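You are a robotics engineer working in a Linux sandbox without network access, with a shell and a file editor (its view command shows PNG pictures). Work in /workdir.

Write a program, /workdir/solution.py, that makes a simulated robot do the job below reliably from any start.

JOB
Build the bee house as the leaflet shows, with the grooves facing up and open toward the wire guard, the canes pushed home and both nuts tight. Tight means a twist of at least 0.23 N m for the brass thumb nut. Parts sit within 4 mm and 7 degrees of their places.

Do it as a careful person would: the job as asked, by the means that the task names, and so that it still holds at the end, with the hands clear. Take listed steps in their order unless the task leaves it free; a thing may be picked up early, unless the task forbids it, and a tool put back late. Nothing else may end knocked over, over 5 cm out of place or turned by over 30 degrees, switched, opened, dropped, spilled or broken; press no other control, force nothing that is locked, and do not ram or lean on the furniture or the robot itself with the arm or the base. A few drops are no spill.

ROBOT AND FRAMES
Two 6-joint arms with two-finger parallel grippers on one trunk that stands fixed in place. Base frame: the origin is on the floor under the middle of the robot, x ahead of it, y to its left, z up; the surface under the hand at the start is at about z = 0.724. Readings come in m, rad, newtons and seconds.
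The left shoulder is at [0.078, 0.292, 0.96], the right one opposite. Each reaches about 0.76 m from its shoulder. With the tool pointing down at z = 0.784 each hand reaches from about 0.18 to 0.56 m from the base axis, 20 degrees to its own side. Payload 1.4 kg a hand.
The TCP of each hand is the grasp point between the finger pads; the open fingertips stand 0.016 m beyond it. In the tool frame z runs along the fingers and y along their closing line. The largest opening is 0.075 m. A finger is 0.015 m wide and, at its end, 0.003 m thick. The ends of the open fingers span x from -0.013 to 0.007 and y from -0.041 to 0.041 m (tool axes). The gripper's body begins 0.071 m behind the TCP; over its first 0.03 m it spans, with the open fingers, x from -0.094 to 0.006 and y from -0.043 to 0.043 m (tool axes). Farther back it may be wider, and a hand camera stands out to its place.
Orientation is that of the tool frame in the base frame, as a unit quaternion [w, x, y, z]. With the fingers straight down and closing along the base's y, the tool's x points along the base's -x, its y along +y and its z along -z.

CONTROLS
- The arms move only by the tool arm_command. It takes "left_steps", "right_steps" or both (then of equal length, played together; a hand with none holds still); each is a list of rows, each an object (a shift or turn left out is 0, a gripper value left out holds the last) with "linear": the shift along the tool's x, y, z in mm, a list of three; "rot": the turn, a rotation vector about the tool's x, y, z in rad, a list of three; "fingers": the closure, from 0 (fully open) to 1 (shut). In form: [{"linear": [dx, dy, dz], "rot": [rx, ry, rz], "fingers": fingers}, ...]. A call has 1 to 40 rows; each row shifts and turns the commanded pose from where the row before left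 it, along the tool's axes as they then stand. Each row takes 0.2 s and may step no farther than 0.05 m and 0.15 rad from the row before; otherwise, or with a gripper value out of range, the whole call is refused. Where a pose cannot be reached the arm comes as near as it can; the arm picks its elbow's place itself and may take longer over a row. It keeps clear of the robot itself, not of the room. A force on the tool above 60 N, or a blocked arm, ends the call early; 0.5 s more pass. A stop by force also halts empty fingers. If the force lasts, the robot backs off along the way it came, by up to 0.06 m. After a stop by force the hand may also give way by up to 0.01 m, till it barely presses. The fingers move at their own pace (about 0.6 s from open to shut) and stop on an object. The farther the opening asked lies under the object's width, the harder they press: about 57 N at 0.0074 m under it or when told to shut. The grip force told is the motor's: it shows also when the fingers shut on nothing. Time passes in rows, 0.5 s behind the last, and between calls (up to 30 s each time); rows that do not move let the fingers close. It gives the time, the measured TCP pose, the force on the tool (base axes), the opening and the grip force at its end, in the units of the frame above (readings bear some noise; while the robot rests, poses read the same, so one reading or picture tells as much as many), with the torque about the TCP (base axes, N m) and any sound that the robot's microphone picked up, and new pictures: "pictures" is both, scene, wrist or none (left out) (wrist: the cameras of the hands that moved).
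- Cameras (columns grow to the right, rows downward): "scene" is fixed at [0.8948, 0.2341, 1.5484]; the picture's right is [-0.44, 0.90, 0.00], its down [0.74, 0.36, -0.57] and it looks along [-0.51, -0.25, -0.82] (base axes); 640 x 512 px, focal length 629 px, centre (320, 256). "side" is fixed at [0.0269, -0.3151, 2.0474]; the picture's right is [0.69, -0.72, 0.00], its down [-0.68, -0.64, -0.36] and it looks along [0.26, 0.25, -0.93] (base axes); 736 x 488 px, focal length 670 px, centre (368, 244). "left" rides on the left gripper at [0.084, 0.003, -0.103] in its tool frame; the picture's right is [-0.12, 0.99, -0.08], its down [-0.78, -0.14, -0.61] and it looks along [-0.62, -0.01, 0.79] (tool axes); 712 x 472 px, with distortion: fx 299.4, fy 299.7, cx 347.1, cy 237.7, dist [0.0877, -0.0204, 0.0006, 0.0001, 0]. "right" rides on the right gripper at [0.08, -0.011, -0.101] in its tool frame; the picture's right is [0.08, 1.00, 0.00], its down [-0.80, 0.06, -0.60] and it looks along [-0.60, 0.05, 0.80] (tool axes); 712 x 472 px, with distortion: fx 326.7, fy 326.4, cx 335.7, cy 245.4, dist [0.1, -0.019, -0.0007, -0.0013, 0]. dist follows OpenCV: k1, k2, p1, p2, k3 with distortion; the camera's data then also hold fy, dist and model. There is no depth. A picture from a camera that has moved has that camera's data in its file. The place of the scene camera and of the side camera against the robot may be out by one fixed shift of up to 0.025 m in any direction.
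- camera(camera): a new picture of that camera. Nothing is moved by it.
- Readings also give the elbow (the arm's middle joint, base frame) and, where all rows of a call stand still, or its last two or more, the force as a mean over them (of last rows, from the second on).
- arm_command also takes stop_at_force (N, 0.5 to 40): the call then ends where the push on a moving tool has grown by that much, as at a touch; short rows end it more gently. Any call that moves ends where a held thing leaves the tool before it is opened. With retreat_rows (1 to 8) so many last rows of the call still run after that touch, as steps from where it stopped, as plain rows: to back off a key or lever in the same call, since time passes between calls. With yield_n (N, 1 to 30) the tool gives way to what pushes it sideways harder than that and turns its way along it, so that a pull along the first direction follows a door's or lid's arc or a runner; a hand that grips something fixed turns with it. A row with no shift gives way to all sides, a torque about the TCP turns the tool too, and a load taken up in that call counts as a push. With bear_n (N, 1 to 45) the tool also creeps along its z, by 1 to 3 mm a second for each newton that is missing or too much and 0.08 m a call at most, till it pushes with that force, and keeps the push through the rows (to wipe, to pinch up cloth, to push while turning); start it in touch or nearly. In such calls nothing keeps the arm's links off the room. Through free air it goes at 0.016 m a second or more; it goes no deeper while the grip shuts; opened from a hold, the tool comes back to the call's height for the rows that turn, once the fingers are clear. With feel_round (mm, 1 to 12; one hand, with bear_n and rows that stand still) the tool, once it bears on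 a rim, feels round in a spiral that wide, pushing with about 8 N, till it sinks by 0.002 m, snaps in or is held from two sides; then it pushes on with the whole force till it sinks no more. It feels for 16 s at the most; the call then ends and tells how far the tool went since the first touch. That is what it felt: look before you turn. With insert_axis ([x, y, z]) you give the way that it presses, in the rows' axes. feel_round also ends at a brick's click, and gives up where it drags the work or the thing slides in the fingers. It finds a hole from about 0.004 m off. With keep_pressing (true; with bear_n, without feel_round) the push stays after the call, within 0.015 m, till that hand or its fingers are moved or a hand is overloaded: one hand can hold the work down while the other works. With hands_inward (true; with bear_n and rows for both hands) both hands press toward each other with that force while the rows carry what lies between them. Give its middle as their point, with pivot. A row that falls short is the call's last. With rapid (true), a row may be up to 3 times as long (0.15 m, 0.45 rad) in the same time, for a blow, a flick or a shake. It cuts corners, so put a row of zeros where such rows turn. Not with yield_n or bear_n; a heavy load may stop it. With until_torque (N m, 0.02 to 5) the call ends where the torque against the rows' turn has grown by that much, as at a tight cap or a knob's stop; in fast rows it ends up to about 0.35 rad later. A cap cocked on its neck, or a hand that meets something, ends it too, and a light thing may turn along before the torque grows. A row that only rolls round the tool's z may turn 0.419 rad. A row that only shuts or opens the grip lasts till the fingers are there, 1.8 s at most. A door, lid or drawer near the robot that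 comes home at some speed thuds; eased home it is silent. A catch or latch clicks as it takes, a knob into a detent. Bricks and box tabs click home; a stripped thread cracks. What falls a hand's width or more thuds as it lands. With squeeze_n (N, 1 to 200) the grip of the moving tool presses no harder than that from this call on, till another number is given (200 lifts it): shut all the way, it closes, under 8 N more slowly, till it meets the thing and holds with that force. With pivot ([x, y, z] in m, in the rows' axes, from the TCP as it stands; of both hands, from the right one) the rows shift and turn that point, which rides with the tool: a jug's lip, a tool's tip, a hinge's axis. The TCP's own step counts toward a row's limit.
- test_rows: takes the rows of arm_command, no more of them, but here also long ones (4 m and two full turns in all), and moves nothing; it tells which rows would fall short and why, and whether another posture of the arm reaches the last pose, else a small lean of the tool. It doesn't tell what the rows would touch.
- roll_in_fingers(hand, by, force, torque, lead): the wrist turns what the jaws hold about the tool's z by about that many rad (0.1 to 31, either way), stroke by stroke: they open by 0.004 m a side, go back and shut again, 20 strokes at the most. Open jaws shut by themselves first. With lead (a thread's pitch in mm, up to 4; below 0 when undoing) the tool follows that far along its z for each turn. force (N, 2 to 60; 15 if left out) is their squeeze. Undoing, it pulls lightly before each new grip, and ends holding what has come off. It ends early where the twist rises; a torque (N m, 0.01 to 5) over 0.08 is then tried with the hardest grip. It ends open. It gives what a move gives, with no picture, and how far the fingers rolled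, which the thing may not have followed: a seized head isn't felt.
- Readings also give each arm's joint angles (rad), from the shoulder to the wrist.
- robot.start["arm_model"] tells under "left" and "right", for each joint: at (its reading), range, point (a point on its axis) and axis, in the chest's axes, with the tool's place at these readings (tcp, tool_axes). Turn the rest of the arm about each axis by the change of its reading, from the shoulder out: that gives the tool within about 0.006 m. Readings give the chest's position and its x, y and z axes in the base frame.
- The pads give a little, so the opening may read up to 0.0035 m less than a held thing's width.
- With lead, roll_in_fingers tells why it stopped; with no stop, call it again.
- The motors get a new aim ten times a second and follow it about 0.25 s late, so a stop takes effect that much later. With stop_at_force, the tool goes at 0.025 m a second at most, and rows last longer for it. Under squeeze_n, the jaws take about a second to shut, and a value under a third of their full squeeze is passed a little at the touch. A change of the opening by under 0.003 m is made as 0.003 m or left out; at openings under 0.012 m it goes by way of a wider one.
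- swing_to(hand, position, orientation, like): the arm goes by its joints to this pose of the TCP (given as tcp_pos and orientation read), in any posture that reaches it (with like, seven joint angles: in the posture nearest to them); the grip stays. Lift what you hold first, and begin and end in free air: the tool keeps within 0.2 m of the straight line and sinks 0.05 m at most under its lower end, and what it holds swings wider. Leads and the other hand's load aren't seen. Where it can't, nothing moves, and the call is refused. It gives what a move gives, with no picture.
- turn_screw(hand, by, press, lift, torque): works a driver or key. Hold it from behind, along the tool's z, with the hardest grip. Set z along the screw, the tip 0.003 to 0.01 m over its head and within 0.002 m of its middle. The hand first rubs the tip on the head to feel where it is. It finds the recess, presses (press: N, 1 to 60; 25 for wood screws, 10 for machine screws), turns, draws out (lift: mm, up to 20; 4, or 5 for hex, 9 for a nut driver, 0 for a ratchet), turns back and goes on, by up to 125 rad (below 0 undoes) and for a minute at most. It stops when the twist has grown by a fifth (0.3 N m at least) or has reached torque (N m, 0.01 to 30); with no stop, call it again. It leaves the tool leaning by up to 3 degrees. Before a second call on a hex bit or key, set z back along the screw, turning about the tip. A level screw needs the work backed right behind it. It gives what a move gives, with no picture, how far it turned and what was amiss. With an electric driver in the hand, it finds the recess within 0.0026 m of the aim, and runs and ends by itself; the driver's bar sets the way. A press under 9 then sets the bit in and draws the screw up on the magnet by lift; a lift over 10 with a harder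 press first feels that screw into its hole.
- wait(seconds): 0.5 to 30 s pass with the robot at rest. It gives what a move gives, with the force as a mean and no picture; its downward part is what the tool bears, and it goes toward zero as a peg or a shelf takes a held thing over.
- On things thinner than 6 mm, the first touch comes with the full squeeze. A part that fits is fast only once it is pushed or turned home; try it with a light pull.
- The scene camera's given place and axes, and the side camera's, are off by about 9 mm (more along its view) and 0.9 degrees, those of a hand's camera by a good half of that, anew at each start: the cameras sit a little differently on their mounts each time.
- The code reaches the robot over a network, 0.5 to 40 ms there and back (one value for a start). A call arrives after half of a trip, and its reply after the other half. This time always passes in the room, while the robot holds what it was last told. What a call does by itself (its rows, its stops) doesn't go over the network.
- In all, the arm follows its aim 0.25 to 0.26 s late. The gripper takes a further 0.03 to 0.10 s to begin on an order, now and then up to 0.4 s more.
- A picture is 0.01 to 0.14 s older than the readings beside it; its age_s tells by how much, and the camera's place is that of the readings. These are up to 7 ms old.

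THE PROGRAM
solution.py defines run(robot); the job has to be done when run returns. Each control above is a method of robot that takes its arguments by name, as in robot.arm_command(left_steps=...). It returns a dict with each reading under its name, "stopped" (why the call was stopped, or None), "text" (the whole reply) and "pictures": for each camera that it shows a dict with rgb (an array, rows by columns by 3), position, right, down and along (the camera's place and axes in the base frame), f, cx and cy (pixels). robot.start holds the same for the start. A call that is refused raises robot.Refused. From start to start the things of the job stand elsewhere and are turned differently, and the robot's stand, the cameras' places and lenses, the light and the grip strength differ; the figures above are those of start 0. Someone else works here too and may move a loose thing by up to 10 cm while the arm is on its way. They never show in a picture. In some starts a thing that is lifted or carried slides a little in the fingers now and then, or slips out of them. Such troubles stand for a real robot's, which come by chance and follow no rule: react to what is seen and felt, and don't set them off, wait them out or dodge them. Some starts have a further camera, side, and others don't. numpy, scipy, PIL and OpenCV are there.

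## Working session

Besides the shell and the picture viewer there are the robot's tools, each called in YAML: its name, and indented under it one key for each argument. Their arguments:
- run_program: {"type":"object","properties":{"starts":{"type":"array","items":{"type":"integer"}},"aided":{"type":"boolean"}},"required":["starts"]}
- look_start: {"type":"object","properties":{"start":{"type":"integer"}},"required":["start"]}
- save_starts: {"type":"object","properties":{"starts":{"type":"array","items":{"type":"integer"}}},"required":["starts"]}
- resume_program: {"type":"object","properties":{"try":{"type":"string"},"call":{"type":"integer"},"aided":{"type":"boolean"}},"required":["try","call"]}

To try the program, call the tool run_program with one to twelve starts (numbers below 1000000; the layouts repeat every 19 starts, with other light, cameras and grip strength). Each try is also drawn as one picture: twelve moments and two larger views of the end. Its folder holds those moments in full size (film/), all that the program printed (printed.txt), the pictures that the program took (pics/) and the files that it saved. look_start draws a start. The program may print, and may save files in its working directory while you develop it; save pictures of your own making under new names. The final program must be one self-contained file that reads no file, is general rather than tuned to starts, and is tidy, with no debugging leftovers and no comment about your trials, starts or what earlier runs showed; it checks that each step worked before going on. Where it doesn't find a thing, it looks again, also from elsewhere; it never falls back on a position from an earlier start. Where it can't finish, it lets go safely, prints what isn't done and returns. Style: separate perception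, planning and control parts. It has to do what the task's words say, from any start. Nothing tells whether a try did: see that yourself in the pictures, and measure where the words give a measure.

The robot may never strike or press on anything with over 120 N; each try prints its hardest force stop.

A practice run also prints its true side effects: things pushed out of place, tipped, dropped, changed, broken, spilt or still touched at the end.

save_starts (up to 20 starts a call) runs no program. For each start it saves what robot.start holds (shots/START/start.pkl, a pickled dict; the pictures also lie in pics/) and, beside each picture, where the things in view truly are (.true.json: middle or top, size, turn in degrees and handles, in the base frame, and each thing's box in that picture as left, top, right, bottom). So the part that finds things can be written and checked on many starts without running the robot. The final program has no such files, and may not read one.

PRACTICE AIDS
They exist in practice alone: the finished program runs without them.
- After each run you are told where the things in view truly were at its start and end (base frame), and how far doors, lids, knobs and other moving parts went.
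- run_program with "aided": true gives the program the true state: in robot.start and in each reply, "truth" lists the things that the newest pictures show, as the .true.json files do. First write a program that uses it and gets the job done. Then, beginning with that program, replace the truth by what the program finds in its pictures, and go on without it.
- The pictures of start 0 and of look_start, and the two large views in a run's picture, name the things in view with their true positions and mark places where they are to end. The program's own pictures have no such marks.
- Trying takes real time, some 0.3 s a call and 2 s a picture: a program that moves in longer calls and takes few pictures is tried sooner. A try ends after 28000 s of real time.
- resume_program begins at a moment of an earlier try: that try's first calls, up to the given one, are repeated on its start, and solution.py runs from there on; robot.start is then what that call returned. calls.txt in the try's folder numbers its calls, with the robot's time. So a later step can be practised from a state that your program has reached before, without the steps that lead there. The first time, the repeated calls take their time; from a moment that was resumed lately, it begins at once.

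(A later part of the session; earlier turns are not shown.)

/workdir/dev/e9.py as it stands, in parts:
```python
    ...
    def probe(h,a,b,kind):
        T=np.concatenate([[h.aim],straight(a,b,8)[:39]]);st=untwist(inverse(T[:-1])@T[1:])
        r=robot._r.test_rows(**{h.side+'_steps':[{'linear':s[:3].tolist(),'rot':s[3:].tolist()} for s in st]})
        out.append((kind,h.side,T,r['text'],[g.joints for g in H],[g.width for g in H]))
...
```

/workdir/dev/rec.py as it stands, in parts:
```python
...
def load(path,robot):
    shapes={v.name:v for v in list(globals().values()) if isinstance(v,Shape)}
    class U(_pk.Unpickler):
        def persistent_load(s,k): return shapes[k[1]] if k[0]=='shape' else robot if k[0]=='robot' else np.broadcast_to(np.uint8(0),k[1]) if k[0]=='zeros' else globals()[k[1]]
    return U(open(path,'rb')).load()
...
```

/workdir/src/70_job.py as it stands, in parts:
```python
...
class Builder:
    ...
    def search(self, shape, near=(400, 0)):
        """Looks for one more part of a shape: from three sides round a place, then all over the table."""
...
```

```bash
cd /workdir && cat src/50_planning.py
```

```text
# =============================================================================
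# Planning: the leaflet's steps, grasps and free paths
# =============================================================================

OPEN = 75.0
# Where the house should stand (x, y, yaw) so that the hands reach it from the step with this part on.
WORK_PLACES = {CANE: (418.0, -25.0, 0.0), SHORT_WALL: (378.0, -10.0, 0.0)}
WORK_SPREAD = np.array([[10.0, 0, 0], [0, 60, 6], [0, 0, 7]])


class Setback(Exception):
    """A step did not work out; it may be tried again."""


@dataclass(eq=False)
class Goal:
    """A part's seat in the floor's frame and the way out of it.

    Along that way lie the gates, where the part has to find a hole or a rod, the distance from
    which it is clear of the house, and the slack within which it may be let go. Far out, the way
    may bow to the front or back.
    """

    shape: Shape
    seat: np.ndarray
    way_out: np.ndarray
    gates: tuple
    clear: float
    slack: float
    bow: float = 0.0
    part: Part = None

    def at(self, distance):
        return shift(self.bow * (distance / self.clear) ** 3) @ shift(*np.multiply.outer(self.way_out, distance)) @ self.seat

    @property
    def gap(self):
        """How far the worse end of the part is out of its seat."""
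        return (transform(self.part.local - self.seat, self.shape.bounds * X) @ self.way_out).max()


def leaflet_steps():
    """The steps of the leaflet; the goals within one step may be reached in any order."""
    def layer(shape, y, level):
        height = DECK + 16 * level
        return Goal(shape, pose(0, y, height), Z, (ROD_TOP - height, DOWEL_TOP - height), ROD_TOP - height + 16, 18)

    def cane(y):
        return Goal(CANE, pose(BORE_DEPTH - 100, y, STACK_TOP - BORE_Z), -X, (BORE_DEPTH,), BORE_DEPTH + 16, 62)

    def wall(shape, x, y, yaw):
        return Goal(shape, pose(x, y, DECK - SLOT_DEPTH, yaw), Z, (SLOT_DEPTH,), 104, 7, 9 * np.sign(x))

    def on_rods(shape, x, y, height, slack):
        return Goal(shape, pose(x, y, height), Z, (ROD_TOP - height,), ROD_TOP - height + 16, slack)

    return [*([layer(PALE_TRAY, ROD_Y, level), layer(DARK_TRAY, -ROD_Y, level)] for level in range(3)),
            [layer(BLOCK, y, 3) for y in (ROD_Y, -ROD_Y)],
            [cane(y + offset) for y in (-ROD_Y, ROD_Y) for offset in (-BORE_Y, BORE_Y)],
            [wall(SHORT_WALL, 0, y, 0) for y in (0, SIDE_SLOT, -SIDE_SLOT)],
            [wall(LONG_WALL, BACK_SLOT, 0, 90), wall(GUARD, FRONT_SLOT, 0, 90)],
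            [on_rods(ROOF, 0, 0, WALL_TOP, 4)],
            [on_rods(NUT, ROD_X, y, THREAD_TOP, 0) for y in (ROD_Y, -ROD_Y)]]


def entry(goal, gate, forward, attempt):
    """Poses, one for each row, that take a part through a gate; `forward` points from the wrist to the part.

    The part sways from side to side, and it starts short of its place, because it slides away from
    the wrist when it is held up. A wall goes corner first, slides to the slot's end and is levelled.
    """
    search = 0.8 * max(attempt - 1, 0) ** 0.6 * np.array([np.cos(2.4 * attempt), np.sin(2.4 * attempt)])
    count = np.arange(39 if goal.shape in (CANE, *WALLS) else 14 if attempt else 5)
    sway = np.sin(count * np.pi / 2)

    def phases(*values):
        return np.interp(count / count[-1], (0, 0.53, 0.68, 0.92, 1), values)

    if goal.shape is CANE:
        return (shift(0, phases(1, 1, 0.7, 0.2, 0) * (search[0] + 2.5 * sway), phases(1, 0.7, 0.2, 0, 0) * (search[1] + 2.5))
                @ goal.at(gate - phases(-3, 6, 9, 13, 14)))
    if goal.shape in WALLS:
        end = np.sign(forward[0]) * goal.shape.bounds[1, 0]
        corner = pose(end + np.sign(end) * phases(-12, -12, 7, 5, 0), phases(1, 1, 0.3, 0.5, 0) * (search[0] + 5 * sway),
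                      tilt=phases(1, 1, 1, 0, 0) * -380 / end)
        return goal.at(gate - phases(-3, 8, 7, 7, 7)) @ corner @ shift(-end)
    aside = 0.6 * np.r_[search, 0] + np.outer(min(attempt, 1) * phases(1, 1, 1, 0.3, 0) * sway, np.cross(2.5 * Z, forward))
    return goal.at(gate - phases(-2, 2, 3.5, 6, 7)) @ pose(*(aside - 0.4 * forward).T)


class Grasps:
    """Tool poses in a part's frame, each with a cost; the part's width there, and how wide to open for it."""

    def __init__(self, width, opening, places, yaws=(0, 180), tilts=(-30, -15, 0, 10, 20, 30, 40, 50)):
        self.width, self.opening = width, opening
        rows = [(*place, yaw, tilt) for place in places for yaw in yaws for tilt in tilts]
        x, y, lowest, cost, yaw, self.tilts = np.array(rows, float).T
        turn = pose(yaw=yaw, tilt=self.tilts) @ DOWN
        pad = rotate(turn, [0, 0, 9])
        tip = rotate(turn, [[-8, 0, 16], [5.5, 0, 16]])[..., 2].min(-1)
        self.tools = shift(x - pad[:, 0], y - pad[:, 1], lowest - tip) @ turn
        self.costs = cost + (np.abs(self.tilts - 10) / 35) ** 3

    def holds(self, width):
        return -4.5 < width - self.width < 2.5


def places_along(xs, lowest, unbalance):
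    return [(x, 0, lowest, (x / unbalance) ** 2) for x in sorted({side * x for x in xs for side in (-1, 1)})]


GRASPS = {
    PALE_TRAY: Grasps(45, 58, places_along((0, 18, 36), 3.5, 25)),
    DARK_TRAY: Grasps(45, 58, places_along((0, 18, 36), 3.5, 25)),
    BLOCK: Grasps(45, 58, places_along((0, 18, 36), 6, 25)),
    CANE: Grasps(12, 26, [(x, 0, -5.5, 3 * (abs(x) < 20)) for x in (-42, -10, 10, 42)]),
    SHORT_WALL: Grasps(8, 22, places_along((0, 18, 36), 78, 22)),
    LONG_WALL: Grasps(8, 22, places_along((0, 20, 40), 81, 22)),
    GUARD: Grasps(8, 22, places_along((0, 20, 40), 78, 22)),
    ROOF: Grasps(17.2, 36, [(x - 5, 0, 14.5, (x / 18) ** 2) for x in (-30, -15, 0, 15, 30)]),
    NUT: Grasps(23.6, 40, [(0, 0, 13.5, 0)], range(0, 360, 10), (-42, -35, -25, -12, 0, 20, 40, 50, 56)),
    FLOOR: Grasps(45, 53, [(x, y, z, z / 12 - 5) for x in (-36, 36) for y in (-ROD_Y, ROD_Y) for z in (60, 76)]),
}


def grasps_on(shape, face):
    """The grasps of a shape that rests so; those of a fallen one slant enough for a quarter turn."""
    if not face:
        return GRASPS[shape]
    rest = shape.rests[0 if face in ENDS else face]
    low, high = max(np.sort(transform(rest, shape.boxes), 1), key=lambda box: box[1, 2])
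    places = places_along([max(high[0] - 14, 0)], high[2] - 12.5, 99)
    grasps = Grasps(high[1] - low[1], GRASPS[shape].opening, places, tilts=(-55, -50, -45, -30, -15, 0, 20, 35, 40, 45))
    grasps.tools = inverse(rest) @ grasps.tools
    return grasps


def swivel(grasps, skew):
    """The turn, in a part's frame, about the upright through the finger pads of each grasp."""
    pads = transform(grasps, 9 * Z)
    return shift(*pads.T) @ pose(yaw=skew) @ shift(*-pads.T)


def opening_for(shape, skew):
    return GRASPS[shape].opening + 0.6 * abs(skew)


def alike_turns(shape):
    """The turns about its z that leave a shape as it was."""
    return pose(yaw=np.arange(0, 360, 360 / shape.symmetry if shape.symmetry else 30))


def placed(frames, solids):
    return transform(frames, solids.reshape(-1, 3)).reshape(frames.shape[:-2] + solids.shape)


def gaps(moving, fixed, most=16.0):
    """For each set of moving solids its least distance from the fixed ones, by separating axes."""
    result = np.full(len(moving), most)
    fixed_low, fixed_high = fixed.min(1) - most, fixed.max(1) + most
    normals, sides = face_planes(fixed)[..., :3], fixed[:, [1, 2, 4]] - fixed[:, :1]
    for start in range(0, len(moving), 300):
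        some = moving[start:start + 300]
        near = ((some.min(2)[:, :, None] < fixed_high) & (some.max(2)[:, :, None] > fixed_low)).all(-1)
        number, solid, other = np.nonzero(near)
        own = some[number, solid]
        ridges = own[:, [1, 3, 5, 7, 2, 4]] - own[:, [0, 2, 4, 6, 0, 0]]
        crossed = np.cross(ridges[:, :, None], sides[other, None]).reshape(-1, 18, 3)
        axes = np.concatenate([face_planes(own)[..., :3], normals[other], unit(crossed + 1e-4 * Z)], 1)
        mine, theirs = own @ axes.mT, fixed[other] @ axes.mT
        apart = np.maximum(mine.min(1) - theirs.max(1), theirs.min(1) - mine.max(1)).max(1)
        np.minimum.at(result, start + number, apart)
    return result


def arm_solids(arm, joints, tools, width, load=NO_SOLIDS):
    """The solids of an arm from its elbow on, with a load that is given in the tool frame."""
    links, camera = arm.links(joints), transform(arm.mount(), CAMERA_SOLID)
    return np.concatenate([placed(tools, np.concatenate([gripper_solids(width), WRIST_SOLIDS, [camera], load]))]
                          + [placed(links[link], solids) for link, solids in LINK_SOLIDS.items()], -3)


def blindness(arm, tools):
    """For each tool pose a cost that rises as the chest hides the fingers' surroundings from the camera."""
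    eye, spot = (transform(tools, point) - CHEST_SOLID[7] for point in (arm.mount()[:3, 3], 20 * X + 16 * Z))
    above = (eye[..., 0] < 0) & (np.abs(eye[..., 1] + CHEST_SOLID[7, 1]) < CHEST_SOLID[7, 1])
    return above * np.maximum(np.cross(unit(spot - eye), unit(eye * [1, 0, 1]))[..., 1], 0) * 40


def risks(arm, tools, width, obstacles, load=NO_SOLIDS):
    """For each tool pose a cost that rises near joint limits and obstacles, and is infinite beyond them."""
    flat = tools.reshape(-1, 4, 4)
    result = np.full(len(flat), np.inf)
    near = np.flatnonzero(arm.margin(arm.nominal_joints(flat)) > -0.08)
    joints = arm.joints(flat[near])
    margin = arm.margin(joints)
    near, joints, margin = near[margin > 0], joints[margin > 0], margin[margin > 0]
    gap = gaps(arm_solids(arm, joints, flat[near], width, load), obstacles)
    result[near] = np.where(gap > -1.5, 6 * np.exp(-margin / 0.1) + 12 * np.exp(-gap.clip(-2) / 2.2), np.inf)
    return result.reshape(tools.shape[:-2]) + blindness(arm, tools)


class Router:
    """Finds free ways, as joint angles, for one hand with its load."""

    LEVERS = np.array([2, 2, 2, 1, 1, 0.7])

    def __init__(self, planner, hand, width):
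        self.planner, self.hand, self.arm, self.width = planner, hand, hand.arm, width
        self.obstacles = planner.obstacles(hand.held)

    def room_along(self, joints):
        solids = arm_solids(self.arm, joints, self.arm.tool(joints), self.width, self.hand.load)
        gap, margin = np.minimum(gaps(solids, self.obstacles), self.planner.berth(self.hand, solids)), self.arm.margin(joints)
        return np.where(margin < min(margin[0], 0) - 0.015, -99, gap)

    def length(self, joints):
        return np.abs(np.diff(joints, axis=0) * self.LEVERS).max(1).sum()

    def straight_exits(self, end, point, wanted):
        """Ways from a tool pose upward and toward a point."""
        inward = unit((point - end[:3, 3]) * [1, 1, 0])
        for rise, back in itertools.product((0, 35, 70, 115, 170), (0, 50, 120)):
            for corner in (min(rise, 35) * Z, min(back, 50) * inward, rise * Z + min(back, 20) * inward):
                middle, last = shift(*corner) @ end, shift(*back * inward + rise * Z) @ end
                joints = self.arm.joints(np.concatenate([straight(end, middle), straight(middle, last, 20)]))
                gap = self.room_along(joints)
                if gap[-1] > wanted + 2 and gap.min() >= min(gap[0] - 1.5, wanted):
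                    yield joints
                    break

    def winding_exits(self, end, aim):
        """Ways from a tool pose that wind between the obstacles toward a posture."""
        joints = self.arm.joints(end)[None]
        while len(joints) < 60 and self.length([joints[-1], aim]) > 0.4:
            steps = joints[-1] + np.r_[np.zeros((1, 6)), 0.07 * unit(self.planner.chance.normal(size=(60, 6))) / self.LEVERS]
            gap = self.room_along(steps)
            best = np.argmin(norm((aim - steps) * self.LEVERS) + 2 * np.exp(-gap / 3) + (gap < min(gap[0], 3)))
            joints = np.r_[joints, [steps[best]]]
            if len(joints) % 7 == 0 and gap[best] > 5:
                yield joints

    def joined(self, firsts, lasts, wanted):
        """The shortest free way out along one exit, across, and in along another."""
        ways = []
        for first, last in itertools.product(firsts, lasts):
            between = np.linspace(first[-1], last[-1], int(self.length([first[-1], last[-1]]) / 0.07) + 2)
            ways.append((between, np.concatenate([first, between, last[::-1]])))
        for between, way in sorted(ways, key=lambda pair: self.length(pair[1])):
            gap = self.room_along(between)
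            if gap.min() >= min(2 * wanted - 1, gap[0] - 0.5, gap[-1] - 0.5) > 0:
                return way
        return None

    def way(self, *ends):
        """A way from one tool pose to another, if need be through some pose in the open; None if there is none."""
        front = self.arm.base + (240, 60 * self.arm.sign, 0)
        for wanted in (8, 4):
            if (way := self.joined(*(self.straight_exits(end, front, wanted) for end in ends), wanted)) is not None:
                return way
        for x, y, z, yaw in self.planner.chance.uniform((200, 50, 880, -80), (400, 330, 1030, 80), (8, 4)):
            via = pose(x, -self.arm.sign * y, z, yaw) @ DOWN
            aim = self.arm.joints(via)
            out, back = (self.joined([*self.straight_exits(end, via[:3, 3], 3), *self.winding_exits(end, aim)], [aim[None]], 3)
                         for end in ends)
            if out is not None and back is not None:
                return np.r_[out, back[::-1]]
        return None


class Planner:
    """Chooses hands, grasps, resting places, viewpoints and paths from what is known of the room."""

    REGRASP, ARM_BERTH = 7.0, 28.0

    def __init__(self, room, hands):
        self.room, self.hands = room, hands
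        self.chance, self.setbacks = np.random.default_rng(0), 0
        self.ground = ConvexHull(np.concatenate([part.edges["point"][:, :2] for part in room.parts])).equations
        self.homes = {hand: self.home(hand) for hand in hands}

    def home(self, hand):
        """A pose at which a hand is clear of the room and out of the other hand's way."""
        x, y, z, tilt = np.array(list(itertools.product((170, 230, 290), (200, 270, 340), (990, 1060), (-30, -15, 0)))).T
        tools = pose(x, -hand.arm.sign * y, z, tilt=tilt) @ DOWN
        gap = gaps(arm_solids(hand.arm, hand.arm.joints(tools), tools, OPEN), self.obstacles(), 40.0)
        return tools[np.argmin(risks(hand.arm, tools, OPEN, self.obstacles()) + (x - y) / 60 - gap / 5)]

    def obstacles(self, *left_out):
        table = corners((100, -900, 600), (1200, 900, self.room.table - 5))
        return np.concatenate([solids_of(self.room.parts, *left_out), self.room.clutter, SHOULDER_SOLIDS, [CHEST_SOLID, table]])

    def inland(self, points):
        """How far points lie within the ground on which the parts were found, which is surely table."""
        return -(points[..., :2] @ self.ground[:, :2].T + self.ground[:, 2]).max(-1)

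    def taking(self, hand, part, frames, tools, skew=0):
        """The risk of each grasp for the part lying at each of these poses."""
< truncated lines 301-335 >
...TS for yaw in (0, 180)
                         if (np.abs(taken - y) > 10).all()])

    def stopovers(self, part, goal):
        """Resting places for a change of grasp, the cost of each grasp there, and the cost from there to the goal."""
        grasps, spots = GRASPS[part.shape], self.free_spots(part)
        there = self.takings(part, spots, grasps.tools).swapaxes(0, 1)
        final = np.array([self.fitting(hand, part, goal, grasps.tools).min(0) for hand in self.hands])
        onward = (there + final + grasps.costs).min((1, 2)) + self.REGRASP
        by_another = (there + onward[:, None, None]).min(0, initial=np.inf)
        return spots, there, np.minimum(onward, (there + by_another + grasps.costs).min((1, 2)) + self.REGRASP)

    def righting(self, part):
        """The next move of a fallen part on its way onto an end and from there upright: (hand, grasp, spot)."""
        spots, onward = self.free_spots(part), np.zeros(1)
        for faces in [ENDS] + [[part.face]] * (part.face not in ENDS):
            tools, targets, spots = grasps_on(part.shape, faces[0]).tools, spots, self.free_spots(part, faces)
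            turned, moved = self.takings(part, targets, tools) + onward[:, None], self.takings(part, spots, tools)
            onward = (moved + turned.min(1, keepdims=True, initial=np.inf)).min((0, 2)) + self.REGRASP
        frames, there = part.pose @ alike_turns(part.shape), np.concatenate([turned, moved + onward[:, None]], 1)
        costs = self.takings(part, frames, tools)[:, :, None] + there[:, None]
        if costs.min(initial=np.inf) == np.inf:
            raise Setback(f"the {part.shape.name} cannot be set upright")
        side, turn, spot, number = np.unravel_index(costs.argmin(), costs.shape)
        trace("righting", part.shape.name, part.face, costs.min(), spot < len(targets))
        part.pose = frames[turn]
        return self.hands[side], tools[number], np.concatenate([targets, spots])[spot]

    def choose(self, goals):
        """The cheapest next move toward one of the goals: (cost, goal, part, hand, grasp); setbacks vary the choice."""
        options = []
        for goal in goals:
            grasps = GRASPS[goal.shape]
            for part in self.room.loose(goal.shape):
                first = self.takings(part, part.pose, grasps.tools)
                first += self.setbacks * self.chance.random(first.shape)
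                final = np.array([self.fitting(hand, part, goal, grasps.tools).min(0) for hand in self.hands])
                options.append([first + grasps.costs + final, first + grasps.costs, goal, part])
        if not options:
            raise Setback(f"a {goals[0].shape.name} is missing")
        for option in sorted(options, key=lambda option: option[1].min()):
            direct, first, goal, part = option
            if min(other[0].min() for other in options) > first.min() + self.REGRASP + 3:
                _, there, onward = self.stopovers(part, goal)
                option[0] = np.minimum(direct, first + (there + onward[:, None, None]).min(0, initial=np.inf))
        costs, _, goal, part = min(options, key=lambda option: option[0].min())
        side, number = np.unravel_index(costs.argmin(), costs.shape)
        return costs.min(), goal, part, self.hands[side], GRASPS[part.shape].tools[number]

    def destination(self, hand, goals):
        """The goal that suits the part in a hand best, and where to put it down first for a new grasp or a closer look."""
        part, grasp = hand.held, inverse(hand.held.local)[None]
        doubt = 50 * (part.shape is BLOCK and part.direction_proof < 6 - self.setbacks / 2)
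        options = [(self.fitting(hand, part, goal, grasp).min() + doubt + 4 * self.setbacks * self.chance.random(), goal, None)
                   for goal in goals if goal.shape is part.shape]
        for _, goal, _ in list(options):
            if min(option[0] for option in options) > self.REGRASP:
                spots, _, onward = self.stopovers(part, goal)
                costs = self.taking(hand, part, spots, grasp)[:, 0] + np.minimum(onward, 100)
                options += [(cost, goal, spot) for cost, spot in zip(costs, spots)]
        cost, goal, spot = min(options, key=lambda option: option[0])
        if cost == np.inf:
            raise Setback(f"the {part.shape.name} can neither be fitted nor put down")
        return goal, spot

    def resting_place(self, hand):
        spots = self.free_slots() if hand.held.shape in WALLS else self.free_spots(hand.held)
        costs = self.taking(hand, hand.held, spots, inverse(hand.held.local)[None])
        if costs.min(initial=np.inf) == np.inf:
            raise Setback(f"there is no room to put the {hand.held.shape.name} down")
        return spots[costs.argmin()]

    def release_distance(self, hand, goal):
        """How near to its seat a hand can bring its part and still open."""
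        floor, = self.room.all(FLOOR)
        distances = np.arange(goal.slack + 1.0)
        tools = floor.pose @ goal.at(distances) @ inverse(hand.held.local)
        solids = arm_solids(hand.arm, hand.arm.joints(tools), tools, GRASPS[goal.shape].width + 7)
        return distances[gaps(solids, self.obstacles(hand.held)) > 2].min(initial=goal.slack)

    def skewed_grasp(self, part):
        """The best grasp askew, which turns a flat part as the fingers shut: (cost, hand, grasp, skew)."""
        grasps, options = GRASPS[part.shape], []
        for skew in (-28, -21, -14, 14, 21, 28):
            turns = swivel(grasps.tools, skew)
            gap = gaps(placed(part.pose @ turns, part.shape.solids), self.obstacles(part)[:-1])
            costs = self.takings(part, part.pose, turns @ grasps.tools, skew) + grasps.costs + 6 * np.exp(-gap / 3)
            side, number = np.unravel_index(costs.argmin(), costs.shape)
            options.append((costs.min() + abs(skew) / 14, self.hands[side], turns[number] @ grasps.tools[number], skew))
        return min(options, key=lambda option: option[0])

    def shove(self, part):
        """How to push a flat part to where it is easier to take: (cost, hand, tool pose behind it, its run-up, shift)."""
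        grasps, obstacles, options = GRASPS[part.shape], self.obstacles(part), []
        yaw, tilt, back = np.array(list(itertools.product(range(0, 360, 15), range(-30, 51, 10), (16, 24)))).T
        distances, awkward = np.arange(0, 140, 15), (np.abs(tilt) + back) / 40 + np.abs(np.cos(np.radians(yaw)))
        for side, slant in itertools.product(range(4), (-12, 0, 12)):
            frame, depth = part.pose @ pose(*part.shape.bounds.mean(0)[:2], yaw=90 * side), np.ptp(part.shape.bounds[:, side % 2]) / 2
            heading = rotate(frame @ pose(yaw=slant), X)
            moves = shift(*np.outer(heading, distances))
            tools = frame @ pose(-depth - back, -(depth + back) * np.radians(slant), 5 + np.abs(tilt) / 9, yaw, tilt) @ DOWN @ shift(z=-16)
            gap, inland = gaps(placed(moves, part.solids), obstacles[:-1]), self.inland(transform(moves, part.middle))
            moves = moves[np.logical_and.accumulate((gap > min(gap[0] - 1, 6)) & (inland > min(inland[0] - 1, 30)))]
            there = (self.takings(part, moves @ part.pose, grasps.tools) + grasps.costs).min((0, 2))
            for hand in self.hands:
                first = risks(hand.arm, shift(z=np.array([[0], [40]])) @ tools, 0, self.obstacles()).max(0)
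                along = np.maximum.accumulate(np.maximum(risks(hand.arm, moves[:, None] @ tools, 0, obstacles), first))
                costs = along + awkward + (there + distances[:len(moves)] / 60)[:, None]
                last, number = np.unravel_index(costs.argmin(), costs.shape)
                run_up = gaps(placed(tools[[number]], gripper_solids(0)), part.solids, 40.0)[0]
                options.append((costs.min(), hand, inverse(part.pose) @ tools[number], shift(*run_up * heading), moves[last]))
        return min(options, key=lambda option: option[0])

    def push(self, part, goal):
        """A hand that can push a part home, and the pose of its shut fingers in the part's frame."""
        low, high = part.shape.bounds
        if part.shape is CANE:
            lean, yaw, tilt = np.array(list(itertools.product((15, 25), (-90, 90), (0, 20, 40)))).T
            tools, costs = pose(low[0] - 1, 0, -4, tilt=lean) @ pose(yaw=yaw, tilt=tilt), lean / 10
        else:
            x, yaw, tilt = np.array(list(itertools.product((0, -38, 38), range(0, 360, 30), (0, 15, 30)))).T
            tools, costs = pose(x, 0, high[2] + tilt / 15, yaw, tilt), np.abs(x) / 15 + tilt / 20
        tools = tools @ DOWN @ shift(z=-16)
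        frames = self.room.all(FLOOR)[0].pose @ goal.at(np.array([0, goal.slack + 10]))[:, None]
        risk = np.array([risks(hand.arm, frames @ tools, 0, self.obstacles(part)).max(0) for hand in self.hands])
        side, number = np.unravel_index((risk + costs).argmin(), risk.shape)
        if risk[side, number] == np.inf:
            raise Setback(f"the {part.shape.name} cannot be pushed home")
        return self.hands[side], tools[number]

    def floor_path(self, place):
        """Poses along which the floor can slide past the other things to near a work place, and where they end."""
        floor, = self.room.all(FLOOR)
        start = coordinates(floor.pose)[[0, 1, 3]]
        misses = self.chance.normal(size=(500, 3)) * self.chance.random((500, 1)) * 1.5
        ends = place + misses @ WORK_SPREAD
        vias = start + self.chance.uniform((-220, -70, -25), (0, 70, 25), (500, 3)) * self.chance.random((500, 1)) ** 0.3
        vias[:100] = start
        turned = np.where(self.chance.random((500, 1)) < 0.5, vias, np.c_[vias[:, :2], ends[:, 2]])
        legs = [np.linspace(a, b, 12, axis=1) for a, b in itertools.pairwise([start + 0 * vias, vias, turned, ends])]
        ways = np.concatenate(legs, 1)
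        frames = pose(ways[..., 0], ways[..., 1], floor.pose[2, 3], ways[..., 2])
        others = self.obstacles(*self.room.family(floor))[:-1]
        outline = corners(FLOOR.bounds[0], (*FLOOR.bounds[1, :2], DECK))[None]
        gap = gaps(placed(frames.reshape(-1, 4, 4), outline), others).reshape(ways.shape[:2])
        costs = (np.exp(-gap / 4).mean(1) * 10 + np.exp(-gap.min(1) / 3) * 3 + np.maximum(55 - self.inland(ways).min(1), 0) / 3
                 + norm(misses) ** 2 + norm(np.diff(ways, axis=1)).sum(1) / 80)
        trace("floor path", costs.min(), ways[costs.argmin(), [0, 11, 23, 35]], gap[costs.argmin()].min())
        return frames[costs.argmin()], ends[costs.argmin()]

    def clearing(self, part):
        """A move (hand, grasp, spot) for a part that the house would hem in at its work place; None if none helps."""
        grasps, clutter = GRASPS[part.shape], self.room.clutter
        now = self.takings(part, part.pose, grasps.tools)
        house = transform(shift(*WORK_PLACES[SHORT_WALL][:2], self.room.table), corners((-95, -125, 0), (125, 125, 140)))
        self.room.clutter = np.concatenate([clutter, [house]])
        spots = np.r_[[part.pose], self.free_spots(part)]
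        costs = now[:, None] + self.takings(part, spots, grasps.tools) + self.REGRASP * (np.arange(len(spots)) > 0)[:, None]
        self.room.clutter = clutter
        side, spot, number = np.unravel_index(costs.argmin(), costs.shape)
        trace("clearing", spot, costs.min())
        return (self.hands[side], grasps.tools[number], spots[spot]) if spot else None

    def stroke(self, frames):
        """The hand and the grasp that can take the floor farthest along some poses, and how many of them."""
        floor, = self.room.all(FLOOR)
        grasps = GRASPS[FLOOR]
        risk = np.array([risks(hand.arm, floor.pose @ grasps.tools, grasps.opening, self.obstacles())
                         for hand in self.hands])
        others = self.obstacles(*self.room.family(floor))
        along = np.array([risks(hand.arm, frames[:, None] @ grasps.tools, grasps.opening, others) for hand in self.hands])
        costs = np.maximum.accumulate(along, 1) + (risk + grasps.costs)[:, None] - 0.6 * np.arange(len(frames))[:, None]
        side, last, number = np.unravel_index(costs.argmin(), costs.shape)
        if not np.isfinite(costs.min()):
            raise Setback("the house is out of reach")
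        return self.hands[side], grasps.tools[number], last + 1

    def sweep(self, nut):
        """The hand that can turn a nut farthest in one stroke, and its poses relative to the nut's foot."""
        tools = pose(yaw=np.arange(192, -193, -8)) @ shift(z=28) @ DOWN
        strokes = []
        for hand in self.hands:
            risk = risks(hand.arm, shift(*nut.pose[:3, 3]) @ tools, GRASPS[NUT].opening,
                         self.obstacles(*self.room.family(nut.parent)))
            strokes += [(hand, tools[run]) for run in ndimage.find_objects(ndimage.label(risk < 4.5)[0])]
        hand, tools = max(strokes, key=lambda stroke: len(stroke[1]), default=(None, []))
        if len(tools) < 4:
            raise Setback("no hand has room to turn the nut")
        return hand, tools

    def route(self, hand, tool, width):
        return Router(self, hand, max(width, hand.width)).way(hand.arm.tool(hand.joints), tool)

    def other(self, hand):
        return self.hands[1 - self.hands.index(hand)]

    def berth(self, hand, solids):
        """How much farther than the robot demands some solids of a hand are from the other arm."""
        return gaps(solids, self.other(hand).solids, self.ARM_BERTH + 45) - self.ARM_BERTH

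    def viewpoints(self, hand, point, parts, height):
        """Tool poses above some height from which a hand's camera sees these parts round a point, the best first."""
        other, camera = self.other(hand), hand.arm.mount()
        yaw, tilt, reach = np.array(list(itertools.product(range(-140, 141, 20), (-30, -15, 0, 15, 30, 45),
                                                           (170, 230, 300, 400))), float).T
        turn = pose(yaw=yaw, tilt=tilt) @ DOWN
        tools = shift(*point) @ turn @ shift(*-transform(camera, np.outer(reach, unit(Z - 0.3 * Y))).T)
        joints = hand.arm.joints(tools)
        free = (hand.arm.margin(joints) > 0.12) & (tools[:, 2, 3] > self.room.table + height)
        free &= self.inland(tools[:, :3, 3]) > -70
        solids = arm_solids(hand.arm, joints[free], tools[free], OPEN, hand.load)
        free[free] = ((np.minimum(gaps(solids, self.obstacles(hand.held), 30.0), self.berth(hand, solids)) >= 30)
                      & (self.berth(hand, solids + 70 * Z) > 5))
        view = copy.copy(hand.view)
        view.other_arm = face_planes(other.solids)
        hiders = [face_planes(solids_of(self.room.parts, part)) for part in parts]

        def worth(tool):
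            view.pose = tool @ camera
            return np.prod([view_worth(part, view, planes) + 1 for part, planes in zip(parts, hiders)])

        return sorted(tools[free], key=worth, reverse=True)
```

```bash
cd /workdir && cat dev/e13.py; head -c 2500 runs/058_start113/trace.txt
```

```text
def main(robot):
    import re
    rng=np.random.default_rng(1);out=[]
    body=np.concatenate([SHOULDER_SOLIDS,[CHEST_SOLID]])
    for side in ('left','right'):
        h=Hand(robot,side);h.arm.errors=h.arm.errors*0;n=0
        while n<220:
            y,z,yaw,tilt=rng.uniform((-150,735,-180,-45),(450,900,180,55))
            if n%2: z=rng.uniform(735,790);yaw/=3
            xs=np.arange(450,100,-3.);T=pose(xs,-h.arm.sign*y,z,yaw,tilt)@DOWN;q=h.arm.nominal_joints(T)
            g=gaps(arm_solids(h.arm,q,T,75),body,60.)
            k=np.argmax(g<0)
            if k<20 or k>len(xs)-9 or h.arm.margin(q[k-20:k+8]).min()<0.03: continue
            Q=np.linspace(h.joints,h.arm.nominal_joints(T[k-20]),12);P=np.concatenate([h.arm.nominal_tool(Q),T[k-19:k+8]])
            rows=[dict(linear=s[:3].tolist(),rot=s[3:].tolist()) for s in untwist(inverse(P[:-1])@P[1:])]
            try: r=robot.test_rows(**{side+'_steps':rows})
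            except robot.Refused as e: trace(e);n+=1;continue
            n+=1;out.append((side,P,r['text'],h.arm.bracket))
            if n<3: trace(r['text'][:600])
    _pk.dump(out,open('probe.pkl','wb'))
1 left hand would fall short: row 34, 37 (row 34: the arm would meet the robot's body; short by 0.003 m and 0.0 rad; no clear posture reaches the last pose from here; it does with the tool turned by [-0.175, 0.489, 0.0] rad about the base axes)
2 left hand would fall short: row 23, 27, 29, 31, 34, 37 (row 23: the arm would meet the other arm; short by 0.003 m and 0.0 rad; no clear posture reaches the last pose from here)
221 right hand would fall short: row 34, 35, 36, 37, 38 (row 34: the arm would meet the robot's body; short by 0.006 m and 0.0 rad; no clear posture reaches the last pose from here)
222 right hand would fall short: row 34, 35, 36, 37, 38 (row 34: the arm would meet the robot's body; short by 0.005 m and 0.0 rad; no clear posture reaches the last pose from here; it does with the tool turned by [-0.401, 0.209, 0.262] rad about the base axes)
```

```bash
cd /workdir && cat py; cat dev/lib.py | head -60; sed -n 298,338p src/50_planning.py; cat > tmp/pr1.py <<'E'
import pickle,re,numpy as np,collections
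out=pickle.load(open('runs/058_start113/probe.pkl','rb'))
c=collections.Counter()
for side,P,t,b in out:
    m=re.search(r'\(row (\d+): ([^;]*);',t)
    c[(m.group(2),int(m.group(1))) if m else (t[:40],0)]+=1
for k in sorted(c): print(k,c[k])
E
python3 tmp/pr1.py
```

```text
#!/bin/bash
cd /workdir; PYTHONPATH=/workdir:/workdir/tmp:$PYTHONPATH exec python3 "$@"
import glob,os,sys,pickle,json,time
for _f in sorted(glob.glob('/workdir/src/*.py')): exec(compile(open(_f).read(),_f,'exec'))
import tools
VERBOSE=False
def trace(*a):
    if VERBOSE: print(*a)
np.set_printoptions(precision=2,suppress=True,linewidth=200)
def overlay(view,parts,others=None,scale=2,crop=True,match=False):
    im=cv2.resize(view.rgb[...,::-1],None,fx=scale,fy=scale,interpolation=cv2.INTER_CUBIC);allp=[]
    for p in parts:
        so=np.concatenate([np.zeros((0,8,3))]+[o.solids for o in (others if others is not None else parts) if o is not p])
        e=visible_edges(p,view,so)
        if not len(e): continue
        uv=(view.project(e['point'])+.5)*scale-.5;allp.append(uv)
        px,off,tr,sh=match_edges(e,view,1.5)
        for u,o,t in zip(uv,off,tr): cv2.circle(im,tuple(int(round(a*8)) for a in u),9,(255,0,0) if abs(o)<1 and t>.4 else (0,0,255),-1,cv2.LINE_AA,3)
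    if crop and allp:
        a=np.concatenate(allp);lo=np.maximum(a.min(0)-40,0).astype(int);hi=(a.max(0)+40).astype(int);im=im[lo[1]:hi[1],lo[0]:hi[0]]
    return im[::-1,::-1].copy()
def pack(ims,width=1900,out='tmp/a.png'):
    rows=[[]];w=0
    for i in ims:
        if w+i.shape[1]>width and rows[-1]: rows.append([]);w=0
        rows[-1].append(i);w+=i.shape[1]+4
    M=np.zeros((sum(max(i.shape[0] for i in r)+4 for r in rows),max(sum(i.shape[1]+4 for i in r) for r in rows),3),np.uint8);y=0
    for r in rows:
        x=0
        for i in r: M[y:y+i.shape[0],x:x+i.shape[1]]=i;x+=i.shape[1]+4
        y+=max(i.shape[0] for i in r)+4
    cv2.imwrite(out,M)
def truth(s):
    things={}
    for f in glob.glob(f'/workdir/shots/{s}/pics/*.true.json'):
        for t in json.load(open(f))['things']: things[(t['name'],tuple(t['centre']))]=t
    return list(things.values())
class FakeRobot:
    def __init__(s,start): s.start=start
def load_views(run,n=99):
    L=tools.rec(run);R=FakeRobot(L[0][2]);H={s:Hand(R,s) for s in ('left','right')};V=[]
    for name,kw,r in L[:n+1]:
        for s,h in H.items():
            if s+'_tcp_pos' in r: h.read(r)
            if s in (r.get('pictures') or {}): V.append(View(r['pictures'][s],h.arm,h.joints,h.width))
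    return H,V
def srun(s): return ('013' if s<10 else '014')+f'_start{s}'
def survey_data(s,redo=False):
    H,V=load_views(srun(s));f=f'/workdir/tmp/cal{s}.pkl'
    if redo or not os.path.exists(f):
        C=Calibration(V);good=np.bincount(C.point_of,C.misfit<1)>=3
        pickle.dump(([(h.arm.errors,h.arm.bracket) for h in H.values()],[v.pose for v in V],C.table,C.points[good],np.bincount(C.view_of,C.misfit<1).astype(int),C.state),open(f,'wb'))
    E,P,table,pts,cnt,state=pickle.load(open(f,'rb'))
    for h,e in zip(H.values(),E): h.arm.errors,h.arm.bracket=e
    for v,p in zip(V,P): v.pose=p
    return H,V,table,pts,cnt,state
def ortho(V,height,low=(100,-620),high=(800,560),cell=1.5):
    g=np.mgrid[high[0]:low[0]:-cell,high[1]:low[1]:-cell];P=np.dstack([*g,np.full(g.shape[1:],height)])
    tot=np.zeros(P.shape);W=np.zeros(P.shape[:2])
    for v in V:
        px=v.project(P);si=v.eye-P;w=(si[...,2]/dot(si,si)*300)**8*v.inside(px)*(sample(v.clear,px)>0)
        tot+=w[...,None]*sample(v.rgb,px);W+=w

    def taking(self, hand, part, frames, tools, skew=0):
        """The risk of each grasp for the part lying at each of these poses."""
        grips = frames[..., None, :, :] @ tools
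        opening, obstacles = opening_for(part.shape, skew), self.obstacles(part)
        result = risks(hand.arm, grips, opening, obstacles)
        free = np.isfinite(result)
        result[free] = np.maximum(result[free], risks(hand.arm, shift(z=40) @ grips[free], opening, obstacles))
        return result + 8 * sum(norm(transform(tools - failed, (-20, 0, -30))) < 15 for failed in part.failed_grasps)

    def takings(self, part, frames, tools, skew=0):
        return np.array([self.taking(hand, part, frames, tools, skew) for hand in self.hands])

    def fitting(self, hand, part, goal, tools):
        """The risk of each grasp for fitting the part, for each of its alike turns."""
        floor, = self.room.all(FLOOR)
        distances = np.array([goal.clear, (goal.clear + goal.slack) / 2, goal.slack, goal.slack / 2, 0])
        frames = floor.pose @ goal.at(distances)[:, None] @ alike_turns(goal.shape)
        width = GRASPS[goal.shape].width + (0 if goal.shape in WALLS else 7)
        risk = risks(hand.arm, frames[:, :, None] @ tools, width, self.obstacles(part))
        result = np.maximum(risk[:2].max(0), (risk[0] + risk[2]) * 0.7) + np.minimum(risk[3:], 3).mean(0) * 0.4
        return np.where((goal.shape is NUT) & (tools[:, 2, 2] > -0.992), np.inf, result)

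    def free_spots(self, part, faces=(0,), count=90):
        """Some poses at which a part can rest on the table, well apart from the others."""
        x, y, yaw = self.chance.uniform((200, -420, 0), (560, 420, 360), (4000, 3)).T
        rests = np.array(part.shape.rests)[np.resize(faces, len(x))]
        frames = pose(x, y, self.room.table - part.shape.bounds[0, 2], yaw) @ rests
        solids = placed(frames, part.shape.solids[:1])
        free = (self.inland(solids).min((1, 2)) > -12) & (self.inland(frames[:, :3, 3]) > 20) & (part.shape not in WALLS)
        free[free] = gaps(solids[free], self.obstacles(part)[:-1]) > 11
        order = np.argsort(np.abs(y[free]) * self.chance.random(free.sum()) ** 2)
        return frames[free][order[:count]]

    def free_slots(self):
        rack, = self.room.all(WALL_RACK)
        taken = np.array([wall.local[1, 3] for wall in self.room.parts if wall.parent is rack])
        return np.array([rack.pose @ pose(0, y, RACK_BOTTOM, yaw) for y in RACK_SLOTS for yaw in (0, 180)
                         if (np.abs(taken - y) > 10).all()])

    def stopovers(self, part, goal):
('every row is in reach', 0) 75
('the arm would meet the other arm', 7) 4
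('the arm would meet the other arm', 8) 7
('the arm would meet the other arm', 9) 10
('the arm would meet the other arm', 10) 17
('the arm would meet the other arm', 11) 12
('the arm would meet the other arm', 19) 1
('the arm would meet the other arm', 23) 2
('the arm would meet the other arm', 26) 1
('the arm would meet the other arm', 31) 1
('the arm would meet the other arm', 38) 1
("the arm would meet the robot's body", 10) 1
("the arm would meet the robot's body", 31) 1
("the arm would meet the robot's body", 32) 16
("the arm would meet the robot's body", 33) 32
("the arm would meet the robot's body", 34) 142
("the arm would meet the robot's body", 35) 12
("the arm would meet the robot's body", 36) 6
("the arm would meet the robot's body", 37) 90
("the arm would meet the robot's body", 38) 9
```

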